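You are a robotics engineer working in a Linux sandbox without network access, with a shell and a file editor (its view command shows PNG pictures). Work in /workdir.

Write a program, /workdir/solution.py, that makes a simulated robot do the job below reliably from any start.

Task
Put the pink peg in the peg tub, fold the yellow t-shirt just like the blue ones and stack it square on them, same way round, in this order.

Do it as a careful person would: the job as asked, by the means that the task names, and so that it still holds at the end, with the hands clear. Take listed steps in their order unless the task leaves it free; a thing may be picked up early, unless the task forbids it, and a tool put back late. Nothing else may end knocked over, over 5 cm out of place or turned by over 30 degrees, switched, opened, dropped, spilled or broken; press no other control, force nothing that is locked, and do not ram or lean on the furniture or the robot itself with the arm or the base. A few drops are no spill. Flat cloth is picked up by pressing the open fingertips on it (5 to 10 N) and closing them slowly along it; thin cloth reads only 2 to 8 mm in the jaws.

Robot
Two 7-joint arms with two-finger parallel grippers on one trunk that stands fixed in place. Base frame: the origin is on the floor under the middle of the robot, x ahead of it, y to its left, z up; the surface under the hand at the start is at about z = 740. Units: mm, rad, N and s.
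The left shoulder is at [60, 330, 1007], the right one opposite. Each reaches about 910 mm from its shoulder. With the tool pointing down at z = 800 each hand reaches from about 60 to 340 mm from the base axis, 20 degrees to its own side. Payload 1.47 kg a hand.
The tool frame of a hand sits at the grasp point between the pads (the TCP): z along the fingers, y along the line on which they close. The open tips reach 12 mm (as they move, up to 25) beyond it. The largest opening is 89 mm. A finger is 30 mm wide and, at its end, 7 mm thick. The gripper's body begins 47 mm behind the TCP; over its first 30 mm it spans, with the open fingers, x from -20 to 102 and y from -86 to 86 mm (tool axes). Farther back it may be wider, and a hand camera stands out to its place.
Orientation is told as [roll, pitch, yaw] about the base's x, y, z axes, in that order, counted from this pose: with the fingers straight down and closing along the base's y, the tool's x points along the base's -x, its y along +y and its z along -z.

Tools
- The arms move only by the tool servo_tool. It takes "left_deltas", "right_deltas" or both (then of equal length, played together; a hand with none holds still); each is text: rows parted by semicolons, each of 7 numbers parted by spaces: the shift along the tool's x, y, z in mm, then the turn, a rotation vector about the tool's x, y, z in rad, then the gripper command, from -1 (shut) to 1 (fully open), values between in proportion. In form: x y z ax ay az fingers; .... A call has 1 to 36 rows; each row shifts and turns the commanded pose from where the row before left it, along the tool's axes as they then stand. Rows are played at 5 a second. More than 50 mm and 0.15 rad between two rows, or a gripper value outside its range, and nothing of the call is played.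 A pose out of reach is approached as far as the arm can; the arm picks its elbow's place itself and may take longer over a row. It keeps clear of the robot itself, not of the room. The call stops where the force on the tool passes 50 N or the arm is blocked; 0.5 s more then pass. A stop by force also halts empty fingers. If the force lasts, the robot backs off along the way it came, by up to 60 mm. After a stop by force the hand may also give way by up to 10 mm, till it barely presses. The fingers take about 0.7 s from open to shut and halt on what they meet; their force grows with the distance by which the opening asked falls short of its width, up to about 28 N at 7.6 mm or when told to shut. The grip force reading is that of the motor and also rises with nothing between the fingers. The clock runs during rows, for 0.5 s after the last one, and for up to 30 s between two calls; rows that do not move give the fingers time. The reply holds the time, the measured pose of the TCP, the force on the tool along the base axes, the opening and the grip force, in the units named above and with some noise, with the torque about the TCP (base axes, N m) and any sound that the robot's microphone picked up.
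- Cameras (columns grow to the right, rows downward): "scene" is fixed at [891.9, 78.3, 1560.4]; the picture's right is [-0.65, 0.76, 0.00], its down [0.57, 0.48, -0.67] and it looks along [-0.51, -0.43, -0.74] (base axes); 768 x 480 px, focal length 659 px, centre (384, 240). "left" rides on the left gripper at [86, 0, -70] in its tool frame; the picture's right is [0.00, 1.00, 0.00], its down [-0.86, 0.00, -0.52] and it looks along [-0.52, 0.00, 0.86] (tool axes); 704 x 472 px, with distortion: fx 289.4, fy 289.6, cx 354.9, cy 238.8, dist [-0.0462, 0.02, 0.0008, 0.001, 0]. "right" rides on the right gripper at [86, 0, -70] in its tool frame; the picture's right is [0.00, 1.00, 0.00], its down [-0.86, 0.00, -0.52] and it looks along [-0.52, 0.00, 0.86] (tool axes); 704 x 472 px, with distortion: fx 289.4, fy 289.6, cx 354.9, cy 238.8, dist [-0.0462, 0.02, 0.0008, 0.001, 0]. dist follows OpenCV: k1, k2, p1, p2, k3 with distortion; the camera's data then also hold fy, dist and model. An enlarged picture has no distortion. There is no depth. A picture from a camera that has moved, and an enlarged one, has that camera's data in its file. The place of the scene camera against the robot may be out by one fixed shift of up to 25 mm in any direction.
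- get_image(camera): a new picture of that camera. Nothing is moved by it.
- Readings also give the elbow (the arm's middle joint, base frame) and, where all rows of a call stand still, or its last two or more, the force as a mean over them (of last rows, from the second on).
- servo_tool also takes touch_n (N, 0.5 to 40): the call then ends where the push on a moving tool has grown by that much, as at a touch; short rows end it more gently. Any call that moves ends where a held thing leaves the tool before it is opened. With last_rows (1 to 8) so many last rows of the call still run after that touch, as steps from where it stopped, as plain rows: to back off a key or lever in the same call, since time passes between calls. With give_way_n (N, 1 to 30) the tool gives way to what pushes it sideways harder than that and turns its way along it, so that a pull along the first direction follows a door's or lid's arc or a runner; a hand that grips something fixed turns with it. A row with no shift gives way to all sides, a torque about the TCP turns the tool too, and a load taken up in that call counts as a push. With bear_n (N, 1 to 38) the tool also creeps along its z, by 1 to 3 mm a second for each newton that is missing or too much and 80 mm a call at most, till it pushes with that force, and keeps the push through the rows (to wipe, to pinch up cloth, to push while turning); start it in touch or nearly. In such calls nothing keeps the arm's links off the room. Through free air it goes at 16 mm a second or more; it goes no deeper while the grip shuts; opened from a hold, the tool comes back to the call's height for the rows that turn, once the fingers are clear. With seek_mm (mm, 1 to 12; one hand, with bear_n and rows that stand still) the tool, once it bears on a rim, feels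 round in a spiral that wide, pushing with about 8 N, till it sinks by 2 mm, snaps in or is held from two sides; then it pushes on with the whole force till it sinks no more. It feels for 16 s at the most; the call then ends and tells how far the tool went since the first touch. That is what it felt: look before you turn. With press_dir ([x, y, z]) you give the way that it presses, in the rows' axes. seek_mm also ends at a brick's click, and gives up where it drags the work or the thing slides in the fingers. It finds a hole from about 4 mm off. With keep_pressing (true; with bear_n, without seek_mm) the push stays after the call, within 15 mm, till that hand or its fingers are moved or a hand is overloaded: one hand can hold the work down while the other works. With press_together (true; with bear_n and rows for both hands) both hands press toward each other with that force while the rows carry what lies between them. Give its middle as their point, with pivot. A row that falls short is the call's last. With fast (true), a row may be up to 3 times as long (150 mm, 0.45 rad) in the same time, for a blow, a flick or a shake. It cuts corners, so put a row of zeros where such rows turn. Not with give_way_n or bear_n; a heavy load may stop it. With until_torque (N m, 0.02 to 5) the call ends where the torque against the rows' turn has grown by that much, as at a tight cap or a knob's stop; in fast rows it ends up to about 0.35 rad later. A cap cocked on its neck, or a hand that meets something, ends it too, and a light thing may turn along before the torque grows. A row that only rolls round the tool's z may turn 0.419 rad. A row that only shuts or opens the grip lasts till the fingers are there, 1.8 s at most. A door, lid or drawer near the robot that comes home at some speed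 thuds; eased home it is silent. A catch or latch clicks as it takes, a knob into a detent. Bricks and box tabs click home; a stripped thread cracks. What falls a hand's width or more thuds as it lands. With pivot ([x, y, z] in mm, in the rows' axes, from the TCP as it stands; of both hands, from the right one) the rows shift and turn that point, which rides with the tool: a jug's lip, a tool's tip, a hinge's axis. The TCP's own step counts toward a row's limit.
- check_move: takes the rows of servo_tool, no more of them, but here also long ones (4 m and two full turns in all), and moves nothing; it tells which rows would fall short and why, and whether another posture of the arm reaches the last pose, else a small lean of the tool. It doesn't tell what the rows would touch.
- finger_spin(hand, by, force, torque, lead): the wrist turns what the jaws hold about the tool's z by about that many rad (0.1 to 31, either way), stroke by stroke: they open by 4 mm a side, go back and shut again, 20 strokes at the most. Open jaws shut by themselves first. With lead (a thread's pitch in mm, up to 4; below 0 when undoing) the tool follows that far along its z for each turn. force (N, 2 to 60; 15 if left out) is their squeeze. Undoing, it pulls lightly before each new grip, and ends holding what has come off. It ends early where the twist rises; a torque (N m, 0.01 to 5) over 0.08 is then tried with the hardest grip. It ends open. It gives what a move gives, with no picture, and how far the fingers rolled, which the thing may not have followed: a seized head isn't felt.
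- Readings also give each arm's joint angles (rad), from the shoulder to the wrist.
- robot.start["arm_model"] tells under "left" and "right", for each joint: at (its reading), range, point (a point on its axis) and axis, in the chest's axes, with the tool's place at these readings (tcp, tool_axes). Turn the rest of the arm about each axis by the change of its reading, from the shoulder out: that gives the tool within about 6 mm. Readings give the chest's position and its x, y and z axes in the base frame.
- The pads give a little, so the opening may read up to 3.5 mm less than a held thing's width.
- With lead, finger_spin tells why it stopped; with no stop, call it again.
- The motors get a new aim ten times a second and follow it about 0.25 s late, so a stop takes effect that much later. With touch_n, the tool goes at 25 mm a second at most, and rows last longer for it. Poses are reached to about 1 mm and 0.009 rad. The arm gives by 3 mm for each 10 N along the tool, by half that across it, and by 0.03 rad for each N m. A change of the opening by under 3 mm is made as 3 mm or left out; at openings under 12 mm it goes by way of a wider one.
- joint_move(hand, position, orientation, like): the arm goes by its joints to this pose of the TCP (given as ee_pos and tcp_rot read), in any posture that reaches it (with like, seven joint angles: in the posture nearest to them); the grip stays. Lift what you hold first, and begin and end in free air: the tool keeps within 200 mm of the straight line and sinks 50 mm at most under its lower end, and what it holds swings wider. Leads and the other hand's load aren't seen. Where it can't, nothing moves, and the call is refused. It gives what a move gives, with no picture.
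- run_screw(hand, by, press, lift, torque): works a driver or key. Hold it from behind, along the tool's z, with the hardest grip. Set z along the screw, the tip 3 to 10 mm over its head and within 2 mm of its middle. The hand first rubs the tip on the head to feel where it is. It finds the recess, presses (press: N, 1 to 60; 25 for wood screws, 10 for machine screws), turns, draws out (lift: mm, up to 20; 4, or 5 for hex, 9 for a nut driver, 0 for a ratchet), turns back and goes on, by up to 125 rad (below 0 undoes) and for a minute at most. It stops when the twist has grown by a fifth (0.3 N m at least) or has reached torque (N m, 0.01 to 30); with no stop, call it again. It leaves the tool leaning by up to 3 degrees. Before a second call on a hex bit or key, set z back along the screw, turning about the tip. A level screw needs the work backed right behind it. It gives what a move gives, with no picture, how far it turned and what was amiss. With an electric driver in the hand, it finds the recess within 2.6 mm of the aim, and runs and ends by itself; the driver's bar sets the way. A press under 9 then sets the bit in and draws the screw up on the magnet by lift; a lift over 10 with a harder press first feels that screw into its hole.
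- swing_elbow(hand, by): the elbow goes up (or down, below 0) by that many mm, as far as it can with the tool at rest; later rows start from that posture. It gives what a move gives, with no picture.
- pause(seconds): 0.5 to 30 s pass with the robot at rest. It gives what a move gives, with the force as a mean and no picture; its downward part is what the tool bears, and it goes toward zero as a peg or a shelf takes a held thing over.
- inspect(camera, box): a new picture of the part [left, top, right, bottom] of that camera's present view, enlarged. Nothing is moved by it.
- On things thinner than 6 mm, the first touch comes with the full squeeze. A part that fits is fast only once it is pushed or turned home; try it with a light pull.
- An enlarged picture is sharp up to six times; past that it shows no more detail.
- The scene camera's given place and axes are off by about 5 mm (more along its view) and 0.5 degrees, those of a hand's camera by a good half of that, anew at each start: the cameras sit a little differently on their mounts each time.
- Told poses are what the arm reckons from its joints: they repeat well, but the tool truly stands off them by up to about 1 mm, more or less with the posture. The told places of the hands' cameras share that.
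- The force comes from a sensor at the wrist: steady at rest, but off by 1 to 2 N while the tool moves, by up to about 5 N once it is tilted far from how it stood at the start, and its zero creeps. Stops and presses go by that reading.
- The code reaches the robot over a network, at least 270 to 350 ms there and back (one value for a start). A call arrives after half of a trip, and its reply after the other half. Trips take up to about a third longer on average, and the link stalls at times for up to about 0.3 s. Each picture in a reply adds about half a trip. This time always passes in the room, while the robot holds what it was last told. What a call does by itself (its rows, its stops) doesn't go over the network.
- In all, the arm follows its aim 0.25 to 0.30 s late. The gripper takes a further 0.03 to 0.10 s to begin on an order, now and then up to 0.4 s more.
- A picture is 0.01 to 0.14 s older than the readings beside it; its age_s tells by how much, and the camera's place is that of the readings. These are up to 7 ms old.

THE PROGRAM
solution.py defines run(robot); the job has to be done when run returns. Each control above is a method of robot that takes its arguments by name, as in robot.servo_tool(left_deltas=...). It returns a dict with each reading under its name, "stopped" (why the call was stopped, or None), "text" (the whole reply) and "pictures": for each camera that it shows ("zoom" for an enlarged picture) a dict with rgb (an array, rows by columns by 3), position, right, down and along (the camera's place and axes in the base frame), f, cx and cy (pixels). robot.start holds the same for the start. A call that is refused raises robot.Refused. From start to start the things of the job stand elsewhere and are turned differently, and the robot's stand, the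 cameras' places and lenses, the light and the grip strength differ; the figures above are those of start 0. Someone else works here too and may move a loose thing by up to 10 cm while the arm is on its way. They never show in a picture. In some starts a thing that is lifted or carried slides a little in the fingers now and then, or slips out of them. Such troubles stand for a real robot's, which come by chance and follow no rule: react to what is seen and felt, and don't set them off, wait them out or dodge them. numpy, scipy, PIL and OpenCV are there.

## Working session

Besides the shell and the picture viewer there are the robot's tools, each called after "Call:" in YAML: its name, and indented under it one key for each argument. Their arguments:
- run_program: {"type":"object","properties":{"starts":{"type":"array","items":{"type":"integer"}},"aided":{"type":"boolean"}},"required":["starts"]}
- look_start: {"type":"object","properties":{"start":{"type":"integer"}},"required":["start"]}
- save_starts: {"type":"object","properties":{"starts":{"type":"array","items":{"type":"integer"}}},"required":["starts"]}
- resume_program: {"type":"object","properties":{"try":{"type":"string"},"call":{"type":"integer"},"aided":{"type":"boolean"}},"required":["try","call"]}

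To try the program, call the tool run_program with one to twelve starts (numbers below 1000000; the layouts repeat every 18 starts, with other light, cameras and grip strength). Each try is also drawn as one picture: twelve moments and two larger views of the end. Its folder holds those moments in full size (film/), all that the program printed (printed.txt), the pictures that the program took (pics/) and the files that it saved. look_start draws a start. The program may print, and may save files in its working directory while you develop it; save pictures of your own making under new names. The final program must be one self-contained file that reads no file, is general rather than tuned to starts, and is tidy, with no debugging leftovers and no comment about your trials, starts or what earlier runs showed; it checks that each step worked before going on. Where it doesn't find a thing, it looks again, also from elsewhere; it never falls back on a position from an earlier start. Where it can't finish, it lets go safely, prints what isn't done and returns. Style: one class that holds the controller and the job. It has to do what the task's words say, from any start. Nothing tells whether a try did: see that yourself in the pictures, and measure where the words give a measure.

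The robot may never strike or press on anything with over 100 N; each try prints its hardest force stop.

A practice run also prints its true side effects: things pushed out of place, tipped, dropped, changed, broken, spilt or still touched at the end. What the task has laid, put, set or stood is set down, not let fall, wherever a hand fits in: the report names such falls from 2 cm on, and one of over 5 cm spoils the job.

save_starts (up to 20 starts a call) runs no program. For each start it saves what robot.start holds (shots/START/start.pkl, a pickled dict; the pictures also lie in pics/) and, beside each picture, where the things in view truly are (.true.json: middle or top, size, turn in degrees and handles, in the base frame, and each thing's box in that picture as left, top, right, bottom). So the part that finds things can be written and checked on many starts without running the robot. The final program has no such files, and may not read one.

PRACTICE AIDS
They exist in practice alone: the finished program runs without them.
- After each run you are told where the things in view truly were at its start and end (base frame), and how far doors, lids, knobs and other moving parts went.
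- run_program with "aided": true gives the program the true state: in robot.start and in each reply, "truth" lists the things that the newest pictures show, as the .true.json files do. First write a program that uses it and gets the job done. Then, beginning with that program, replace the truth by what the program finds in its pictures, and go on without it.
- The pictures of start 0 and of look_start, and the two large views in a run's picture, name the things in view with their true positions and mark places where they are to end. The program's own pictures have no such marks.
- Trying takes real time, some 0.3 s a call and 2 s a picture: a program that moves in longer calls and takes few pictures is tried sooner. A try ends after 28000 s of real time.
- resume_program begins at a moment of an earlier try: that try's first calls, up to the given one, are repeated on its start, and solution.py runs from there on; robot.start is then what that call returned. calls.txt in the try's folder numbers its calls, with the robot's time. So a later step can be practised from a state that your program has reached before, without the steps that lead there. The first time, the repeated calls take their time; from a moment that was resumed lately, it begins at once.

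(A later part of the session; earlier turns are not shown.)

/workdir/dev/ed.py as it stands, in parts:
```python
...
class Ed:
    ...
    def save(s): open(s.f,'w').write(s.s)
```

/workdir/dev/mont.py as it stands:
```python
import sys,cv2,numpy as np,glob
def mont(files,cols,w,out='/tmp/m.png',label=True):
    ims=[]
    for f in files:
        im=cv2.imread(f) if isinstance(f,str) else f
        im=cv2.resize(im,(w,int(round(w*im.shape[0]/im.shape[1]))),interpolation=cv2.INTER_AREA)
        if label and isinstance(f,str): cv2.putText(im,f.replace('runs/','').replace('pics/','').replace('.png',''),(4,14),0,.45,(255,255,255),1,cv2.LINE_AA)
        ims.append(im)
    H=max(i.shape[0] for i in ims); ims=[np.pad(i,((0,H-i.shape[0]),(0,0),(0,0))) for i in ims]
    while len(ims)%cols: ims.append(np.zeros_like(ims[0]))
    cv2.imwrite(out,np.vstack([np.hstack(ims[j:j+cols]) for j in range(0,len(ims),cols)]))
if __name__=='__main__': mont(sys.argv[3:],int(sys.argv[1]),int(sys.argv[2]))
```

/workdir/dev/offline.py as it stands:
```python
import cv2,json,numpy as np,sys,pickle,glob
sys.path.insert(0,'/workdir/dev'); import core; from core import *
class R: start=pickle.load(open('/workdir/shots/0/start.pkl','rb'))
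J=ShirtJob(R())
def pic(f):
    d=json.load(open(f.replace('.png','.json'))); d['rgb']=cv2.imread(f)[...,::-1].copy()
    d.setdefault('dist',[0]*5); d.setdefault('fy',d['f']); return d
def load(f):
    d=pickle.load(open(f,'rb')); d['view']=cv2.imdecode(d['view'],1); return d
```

```bash
cd /workdir && cmp solution.py dev/final_034.py && echo same && cat dev/fres.py && python3 dev/fres.py 034
```

```text
same
import sys,re,glob,os; sys.path.insert(0,'/workdir/dev')
from offline import *
from mont import mont
from multiprocessing import Pool
P={0:(483,-547,0.5),1:(483,-333,0),2:(481,-332,0),12:(482,-332,0),3:(481,-206,0),4:(482,-432,0),5:(532,-182,0),6:(532,-82,0),7:(542,-283,1.5),8:(582,-282,0),9:(482,-230,2),10:(561,-296,10.5),11:(482,-132,0),13:(486,-348,1),14:(481,-224,0),15:(531,25,1.5),16:(482,-32,1.5),17:(482,-33,0)}
def one(d):
    st=int(d.split('start')[1].strip('/')); x,y,a=P[st%18]; a=np.radians(a)
    fr=(np.array([x,y])-114.5*J.along(a),a); out=[]; run=[]
    for f in sorted(glob.glob(d+'pics/*.png')):
        if 'scene' in f: continue
        p=pic(f)
        if p['position'][2]<TABLE+330 or np.linalg.norm(np.array(p['position'][:2])-(x,y))>260: ok=False
        else:
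            view,shown=J.top_view(p,TABLE+55); m=J.patch(view,'yellow')
            ok=m is not None and np.linalg.norm(J.points(m).mean(0)-(x,y))<60
        if ok and J.cut_off(m,shown).any(): continue
        if ok: run.append((f,m,view))
        elif run: out.append(run); run=[]
    if run: out.append(run)
    res=[]
    for k,run in enumerate(out):
      for f,m,view in (run if ALL else run[-1:]):
        pts=J.points(m); u,v=J.local(pts,fr).T; mid,h,L,W=J.box(pts)
        ends=np.percentile(J.local(pts,(mid,h)),(0,4,96,100),axis=0)
        chest = cv2.GaussianBlur(J.shading(view, fr, 75, (60, 140)), (0, 0), 1.2)
        cr = np.percentile(cv2.morphologyEx(chest, cv2.MORPH_BLACKHAT, J.disc(6))[10:-10, 10:-10], 97)
        txt='%d.%d %s edges R%+.0f L%+.0f fold%+.0f col%+.0f size %.0f x %.0f box %.0f x %.0f fill %.2f stick %.0f crease %.2f'%(st,k,os.path.basename(f)[:3],-u.min()-94.5,u.max()-94.5,-v.min(),v.max()-229,np.ptp(v),np.ptp(u),L,W,len(u)*4/L/W,np.diff(ends,axis=0)[::2].max(),cr)
        U,V=np.meshgrid(np.arange(150,-150,-1.),np.arange(265,-35,-1.))
        g=np.concatenate([J.world(fr,U[...,None],V[...,None]),np.full(U.shape+(1,),TABLE+55)],-1)
        p=pic(f); a_,b_=(c.astype(np.float32) for c in J.project(p,g))
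        im=cv2.remap(p['rgb'],a_,b_,cv2.INTER_CUBIC)[...,::-1].copy()
        cv2.rectangle(im,(int(150-94.5),265-229),(int(150+94.5),265),(255,255,255),1)
        cv2.putText(im,'%d.%d %s'%(st,k,'END' if k==len(out)-1 and f==run[-1][0] else ''),(3,14),0,.5,(255,255,255),1,cv2.LINE_AA)
        res.append((txt,im))
    return res
ALL='all' in sys.argv
if __name__=='__main__':
    ds=sorted(glob.glob(f'/workdir/runs/{sys.argv[1]}_start*/'))
    sel=[a for a in sys.argv[2:] if a.isdigit()]
    if sel: ds=[d for d in ds if d.split('start')[1].strip('/') in sel]
    with Pool(6) as p: R=sum(p.map(one,ds),[])
    for t,_ in R: print(t)
    mont([i for _,i in R],5,300)
260.0 261 edges R+14 L+2 fold+8 col-10 size 226 x 204 box 225 x 197 fill 0.91 stick 14 crease 0.13
261.0 232 edges R+13 L-4 fold+10 col-17 size 222 x 198 box 220 x 197 fill 0.94 stick 13 crease 0.04
262.0 261 edges R+6 L+24 fold+8 col-19 size 218 x 219 box 221 x 212 fill 0.87 stick 22 crease 0.06
262.1 463 edges R+7 L+5 fold+5 col-17 size 217 x 201 box 213 x 197 fill 0.92 stick 16 crease 0.07
263.0 256 edges R+4 L+4 fold+12 col-16 size 224 x 196 box 221 x 194 fill 0.90 stick 15 crease 0.07
264.0 261 edges R+18 L-0 fold-6 col-10 size 212 x 206 box 209 x 203 fill 0.92 stick 15 crease 0.07
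265.0 235 edges R+10 L+4 fold-12 col-3 size 214 x 203 box 213 x 203 fill 0.87 stick 20 crease 0.06
266.0 223 edges R-2 L-6 fold-4 col+0 size 226 x 180 box 225 x 180 fill 0.94 stick 17 crease 0.07
267.0 363 edges R-0 L-3 fold+7 col-14 size 223 x 186 box 220 x 185 fill 0.94 stick 13 crease 0.09
268.0 229 edges R+7 L-6 fold-4 col-6 size 219 x 190 box 216 x 189 fill 0.93 stick 12 crease 0.06
269.0 250 edges R-2 L+8 fold+14 col-18 size 224 x 196 box 222 x 191 fill 0.90 stick 15 crease 0.09
269.1 508 edges R-2 L+8 fold+10 col-32 size 206 x 196 box 203 x 199 fill 0.93 stick 14 crease 0.06
269.2 747 edges R-4 L+3 fold+22 col-24 size 226 x 188 box 220 x 186 fill 0.95 stick 13 crease 0.17
270.0 244 edges R-6 L+3 fold+1 col-14 size 216 x 186 box 215 x 187 fill 0.91 stick 13 crease 0.09
271.0 241 edges R+4 L+5 fold-2 col-6 size 222 x 198 box 219 x 192 fill 0.94 stick 12 crease 0.06
```

View /tmp/m.png

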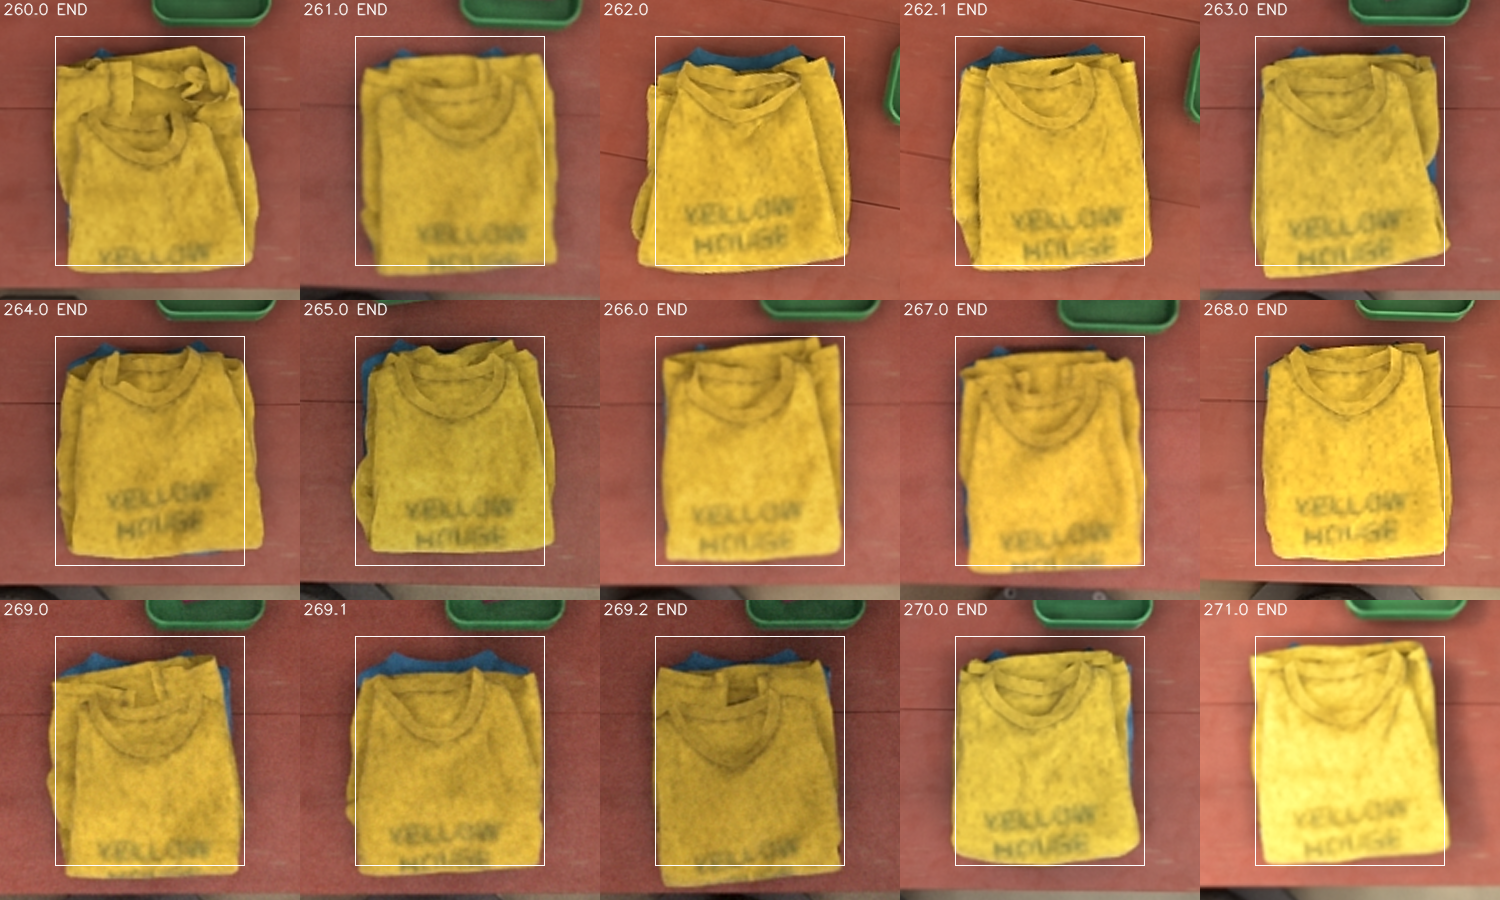

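```bash
cd /workdir && ls runs/034_start269 runs/034_start269/film; for s in 260 262 265 266 267 269; do echo == $s; cat runs/034_start$s/printed.txt | tail -8; done; ls runs | tail -14; wc -l solution.py
```

```text
runs/034_start269:
calls.txt
film
film.png
pics
printed.txt
solution.py

runs/034_start269/film:
00_0s.png
01_49s.png
02_103s.png
03_177s.png
04_287s.png
05_445s.png
06_613s.png
07_808s.png
08_1000s.png
09_1234s.png
10_1525s.png
11_1830s.png
== 260
== 262
retrying: the shirt is on the pile, but it is not of the size of the others and its edges are off
== 265
== 266
== 267
retrying: the cloth is not in the hand
== 269
retrying: the shirt is on the pile, but it lies askew
retrying: the shirt is on the pile, but it is not of the size of the others and its edges are off
033_start234
033_start252
034_start260
034_start261
034_start262
034_start263
034_start264
034_start265
034_start266
034_start267
034_start268
034_start269
034_start270
034_start271
1159 solution.py
```

```bash
cd /workdir && python3 - <<'E'
from PIL import Image
import glob
ims=[]
for s,n in ((260,'261'),(269,'747'),(267,'363'),(265,'235')):
    f=[x for x in glob.glob(f'runs/034_start{s}/pics/{n}_*.png') if 'scene' not in x][0]
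    print(f)
    ims.append(Image.open(f).convert('RGB'))
W,H=ims[0].size
o=Image.new('RGB',(2*W,2*H))
for k,i in enumerate(ims): o.paste(i,((k%2)*W,(k//2)*H))
o.save('/tmp/four.png')
E
python3 dev/fres.py 034 all 260 269 267 265
```

```text
runs/034_start260/pics/261_right.png
runs/034_start269/pics/747_left.png
runs/034_start267/pics/363_left.png
runs/034_start265/pics/235_right.png
260.0 224 edges R+12 L-0 fold+4 col-12 size 220 x 200 box 222 x 195 fill 0.90 stick 14 crease 0.24
260.0 234 edges R+12 L-0 fold+4 col-10 size 222 x 200 box 223 x 195 fill 0.91 stick 14 crease 0.16
260.0 236 edges R+12 L-0 fold+4 col-10 size 222 x 200 box 223 x 195 fill 0.91 stick 14 crease 0.16
260.0 261 edges R+14 L+2 fold+8 col-10 size 226 x 204 box 225 x 197 fill 0.91 stick 14 crease 0.13
265.0 198 edges R+12 L+2 fold-18 col-5 size 206 x 203 box 206 x 201 fill 0.86 stick 20 crease 0.17
265.0 208 edges R+10 L+4 fold-19 col-3 size 206 x 203 box 207 x 203 fill 0.85 stick 20 crease 0.06
265.0 210 edges R+10 L+4 fold-19 col-3 size 206 x 203 box 206 x 203 fill 0.85 stick 20 crease 0.06
265.0 235 edges R+10 L+4 fold-12 col-3 size 214 x 203 box 213 x 203 fill 0.87 stick 20 crease 0.06
267.0 328 edges R-0 L-4 fold+3 col-16 size 216 x 184 box 215 x 185 fill 0.94 stick 13 crease 0.12
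267.0 337 edges R-0 L-4 fold+1 col-14 size 215 x 185 box 217 x 184 fill 0.94 stick 13 crease 0.07
267.0 339 edges R-0 L-4 fold+1 col-14 size 215 x 185 box 217 x 184 fill 0.94 stick 13 crease 0.07
267.0 363 edges R-0 L-3 fold+7 col-14 size 223 x 186 box 220 x 185 fill 0.94 stick 13 crease 0.09
269.0 202 edges R-2 L+8 fold+14 col-26 size 216 x 196 box 215 x 196 fill 0.88 stick 16 crease 0.19
269.0 212 edges R-2 L+8 fold+8 col-22 size 214 x 196 box 214 x 196 fill 0.88 stick 18 crease 0.10
269.0 222 edges R-2 L+8 fold+8 col-20 size 216 x 196 box 215 x 196 fill 0.88 stick 17 crease 0.10
269.0 248 edges R-2 L+8 fold+12 col-18 size 222 x 196 box 224 x 189 fill 0.90 stick 18 crease 0.10
269.0 250 edges R-2 L+8 fold+14 col-18 size 224 x 196 box 222 x 191 fill 0.90 stick 15 crease 0.09
269.1 462 edges R-2 L+8 fold+12 col-38 size 202 x 196 box 202 x 196 fill 0.94 stick 14 crease 0.14
269.1 471 edges R+2 L+6 fold+8 col-34 size 202 x 198 box 199 x 197 fill 0.93 stick 14 crease 0.11
269.1 481 edges R+0 L+8 fold+2 col-30 size 200 x 198 box 199 x 198 fill 0.92 stick 14 crease 0.06
269.1 506 edges R-2 L+8 fold+10 col-32 size 206 x 196 box 206 x 196 fill 0.93 stick 14 crease 0.07
269.1 508 edges R-2 L+8 fold+10 col-32 size 206 x 196 box 203 x 199 fill 0.93 stick 14 crease 0.06
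269.2 704 edges R-2 L+1 fold+22 col-24 size 226 x 188 box 213 x 191 fill 0.92 stick 15 crease 0.11
269.2 713 edges R-2 L+3 fold+20 col-24 size 224 x 190 box 217 x 191 fill 0.92 stick 13 crease 0.12
269.2 722 edges R-2 L+3 fold+20 col-24 size 224 x 190 box 217 x 190 fill 0.92 stick 13 crease 0.14
269.2 747 edges R-4 L+3 fold+22 col-24 size 226 x 188 box 220 x 186 fill 0.95 stick 13 crease 0.17
```

View /tmp/four.png

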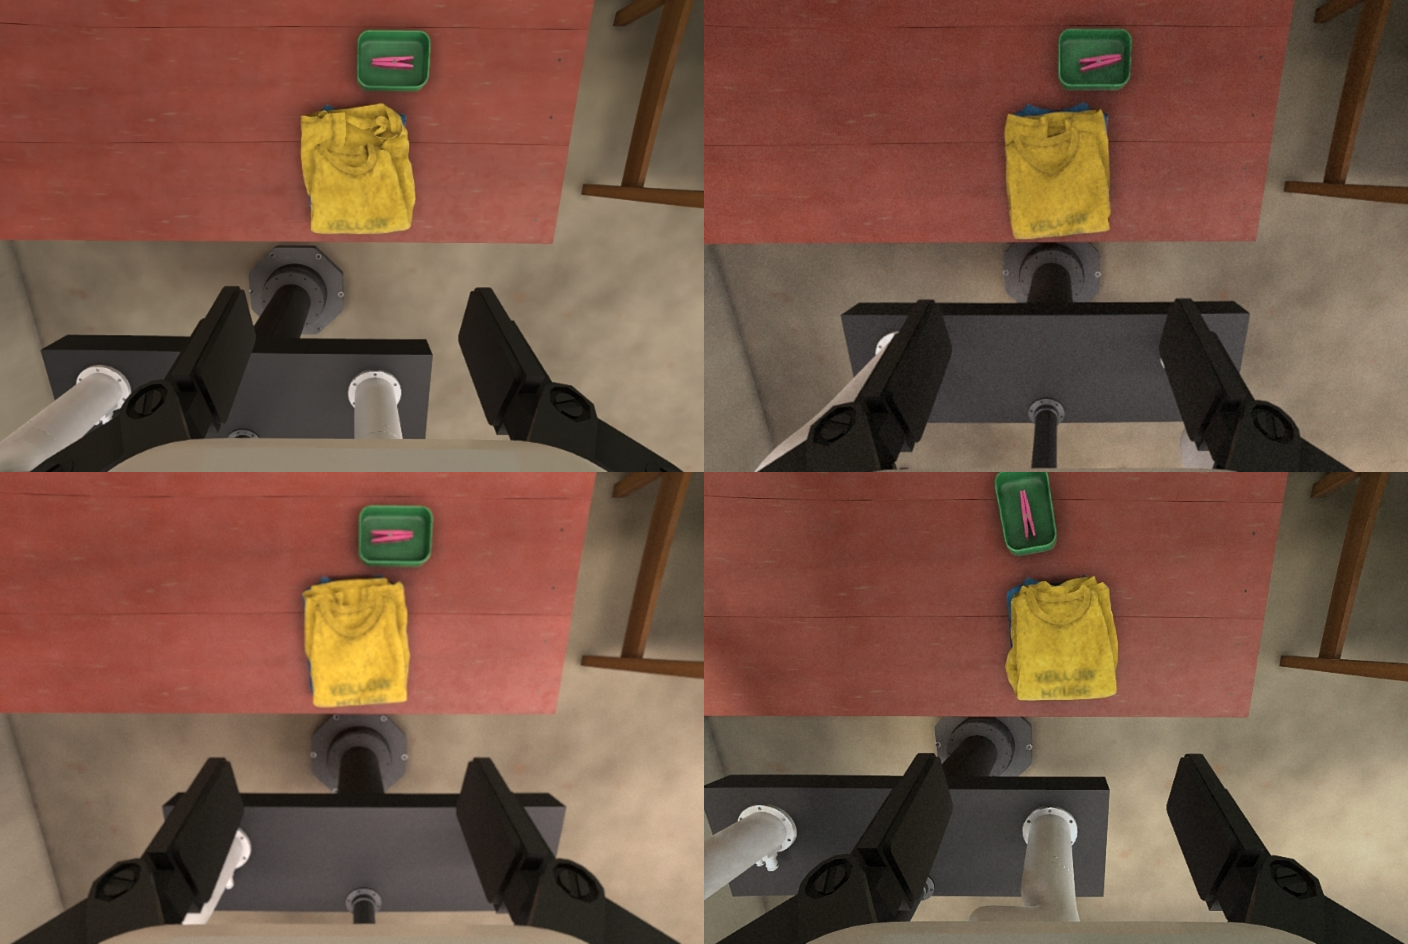

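View /workdir/runs/034_start269/film.png

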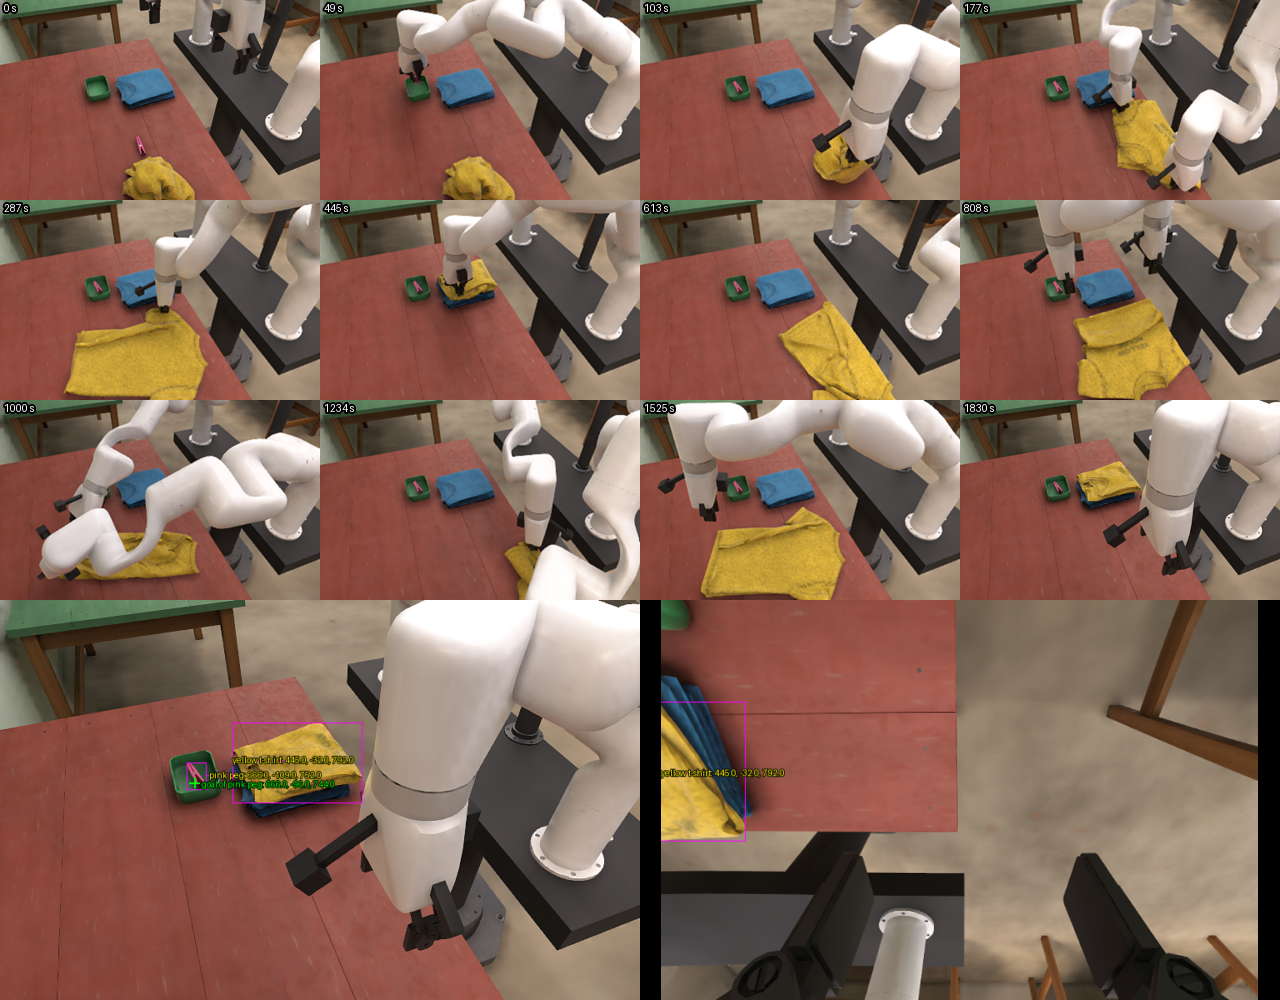

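```bash
cd /workdir && cmp solution.py runs/034_start271/solution.py && echo "same as tried" && python3 -c "import ast;t=ast.parse(open('solution.py').read());print([ (type(n).__name__,getattr(n,'name','')) for n in t.body if isinstance(n,(ast.ClassDef,ast.FunctionDef))])" && grep -nEi "open\(|imwrite|imread|pickle|truth|\.save\(|trial|start [0-9]|debug" solution.py; grep -n "^import\|^from\|print(" solution.py
```

```text
same as tried
[('ClassDef', 'ShirtJob'), ('FunctionDef', 'run')]
2:import contextlib
3:import itertools
5:import cv2
6:import numpy as np
7:from scipy.spatial.transform import Rotation
506:        print('retrying:', trouble)
514:                print('while letting go:', further)
704:    def shows_print(self, view, frame):
773:                    wrong_side = self.shows_print(view, frame)
1150:            print('not done:', '; '.join(words for _, words in steps))
1155:            print('not done: parking the hands;', trouble)
```

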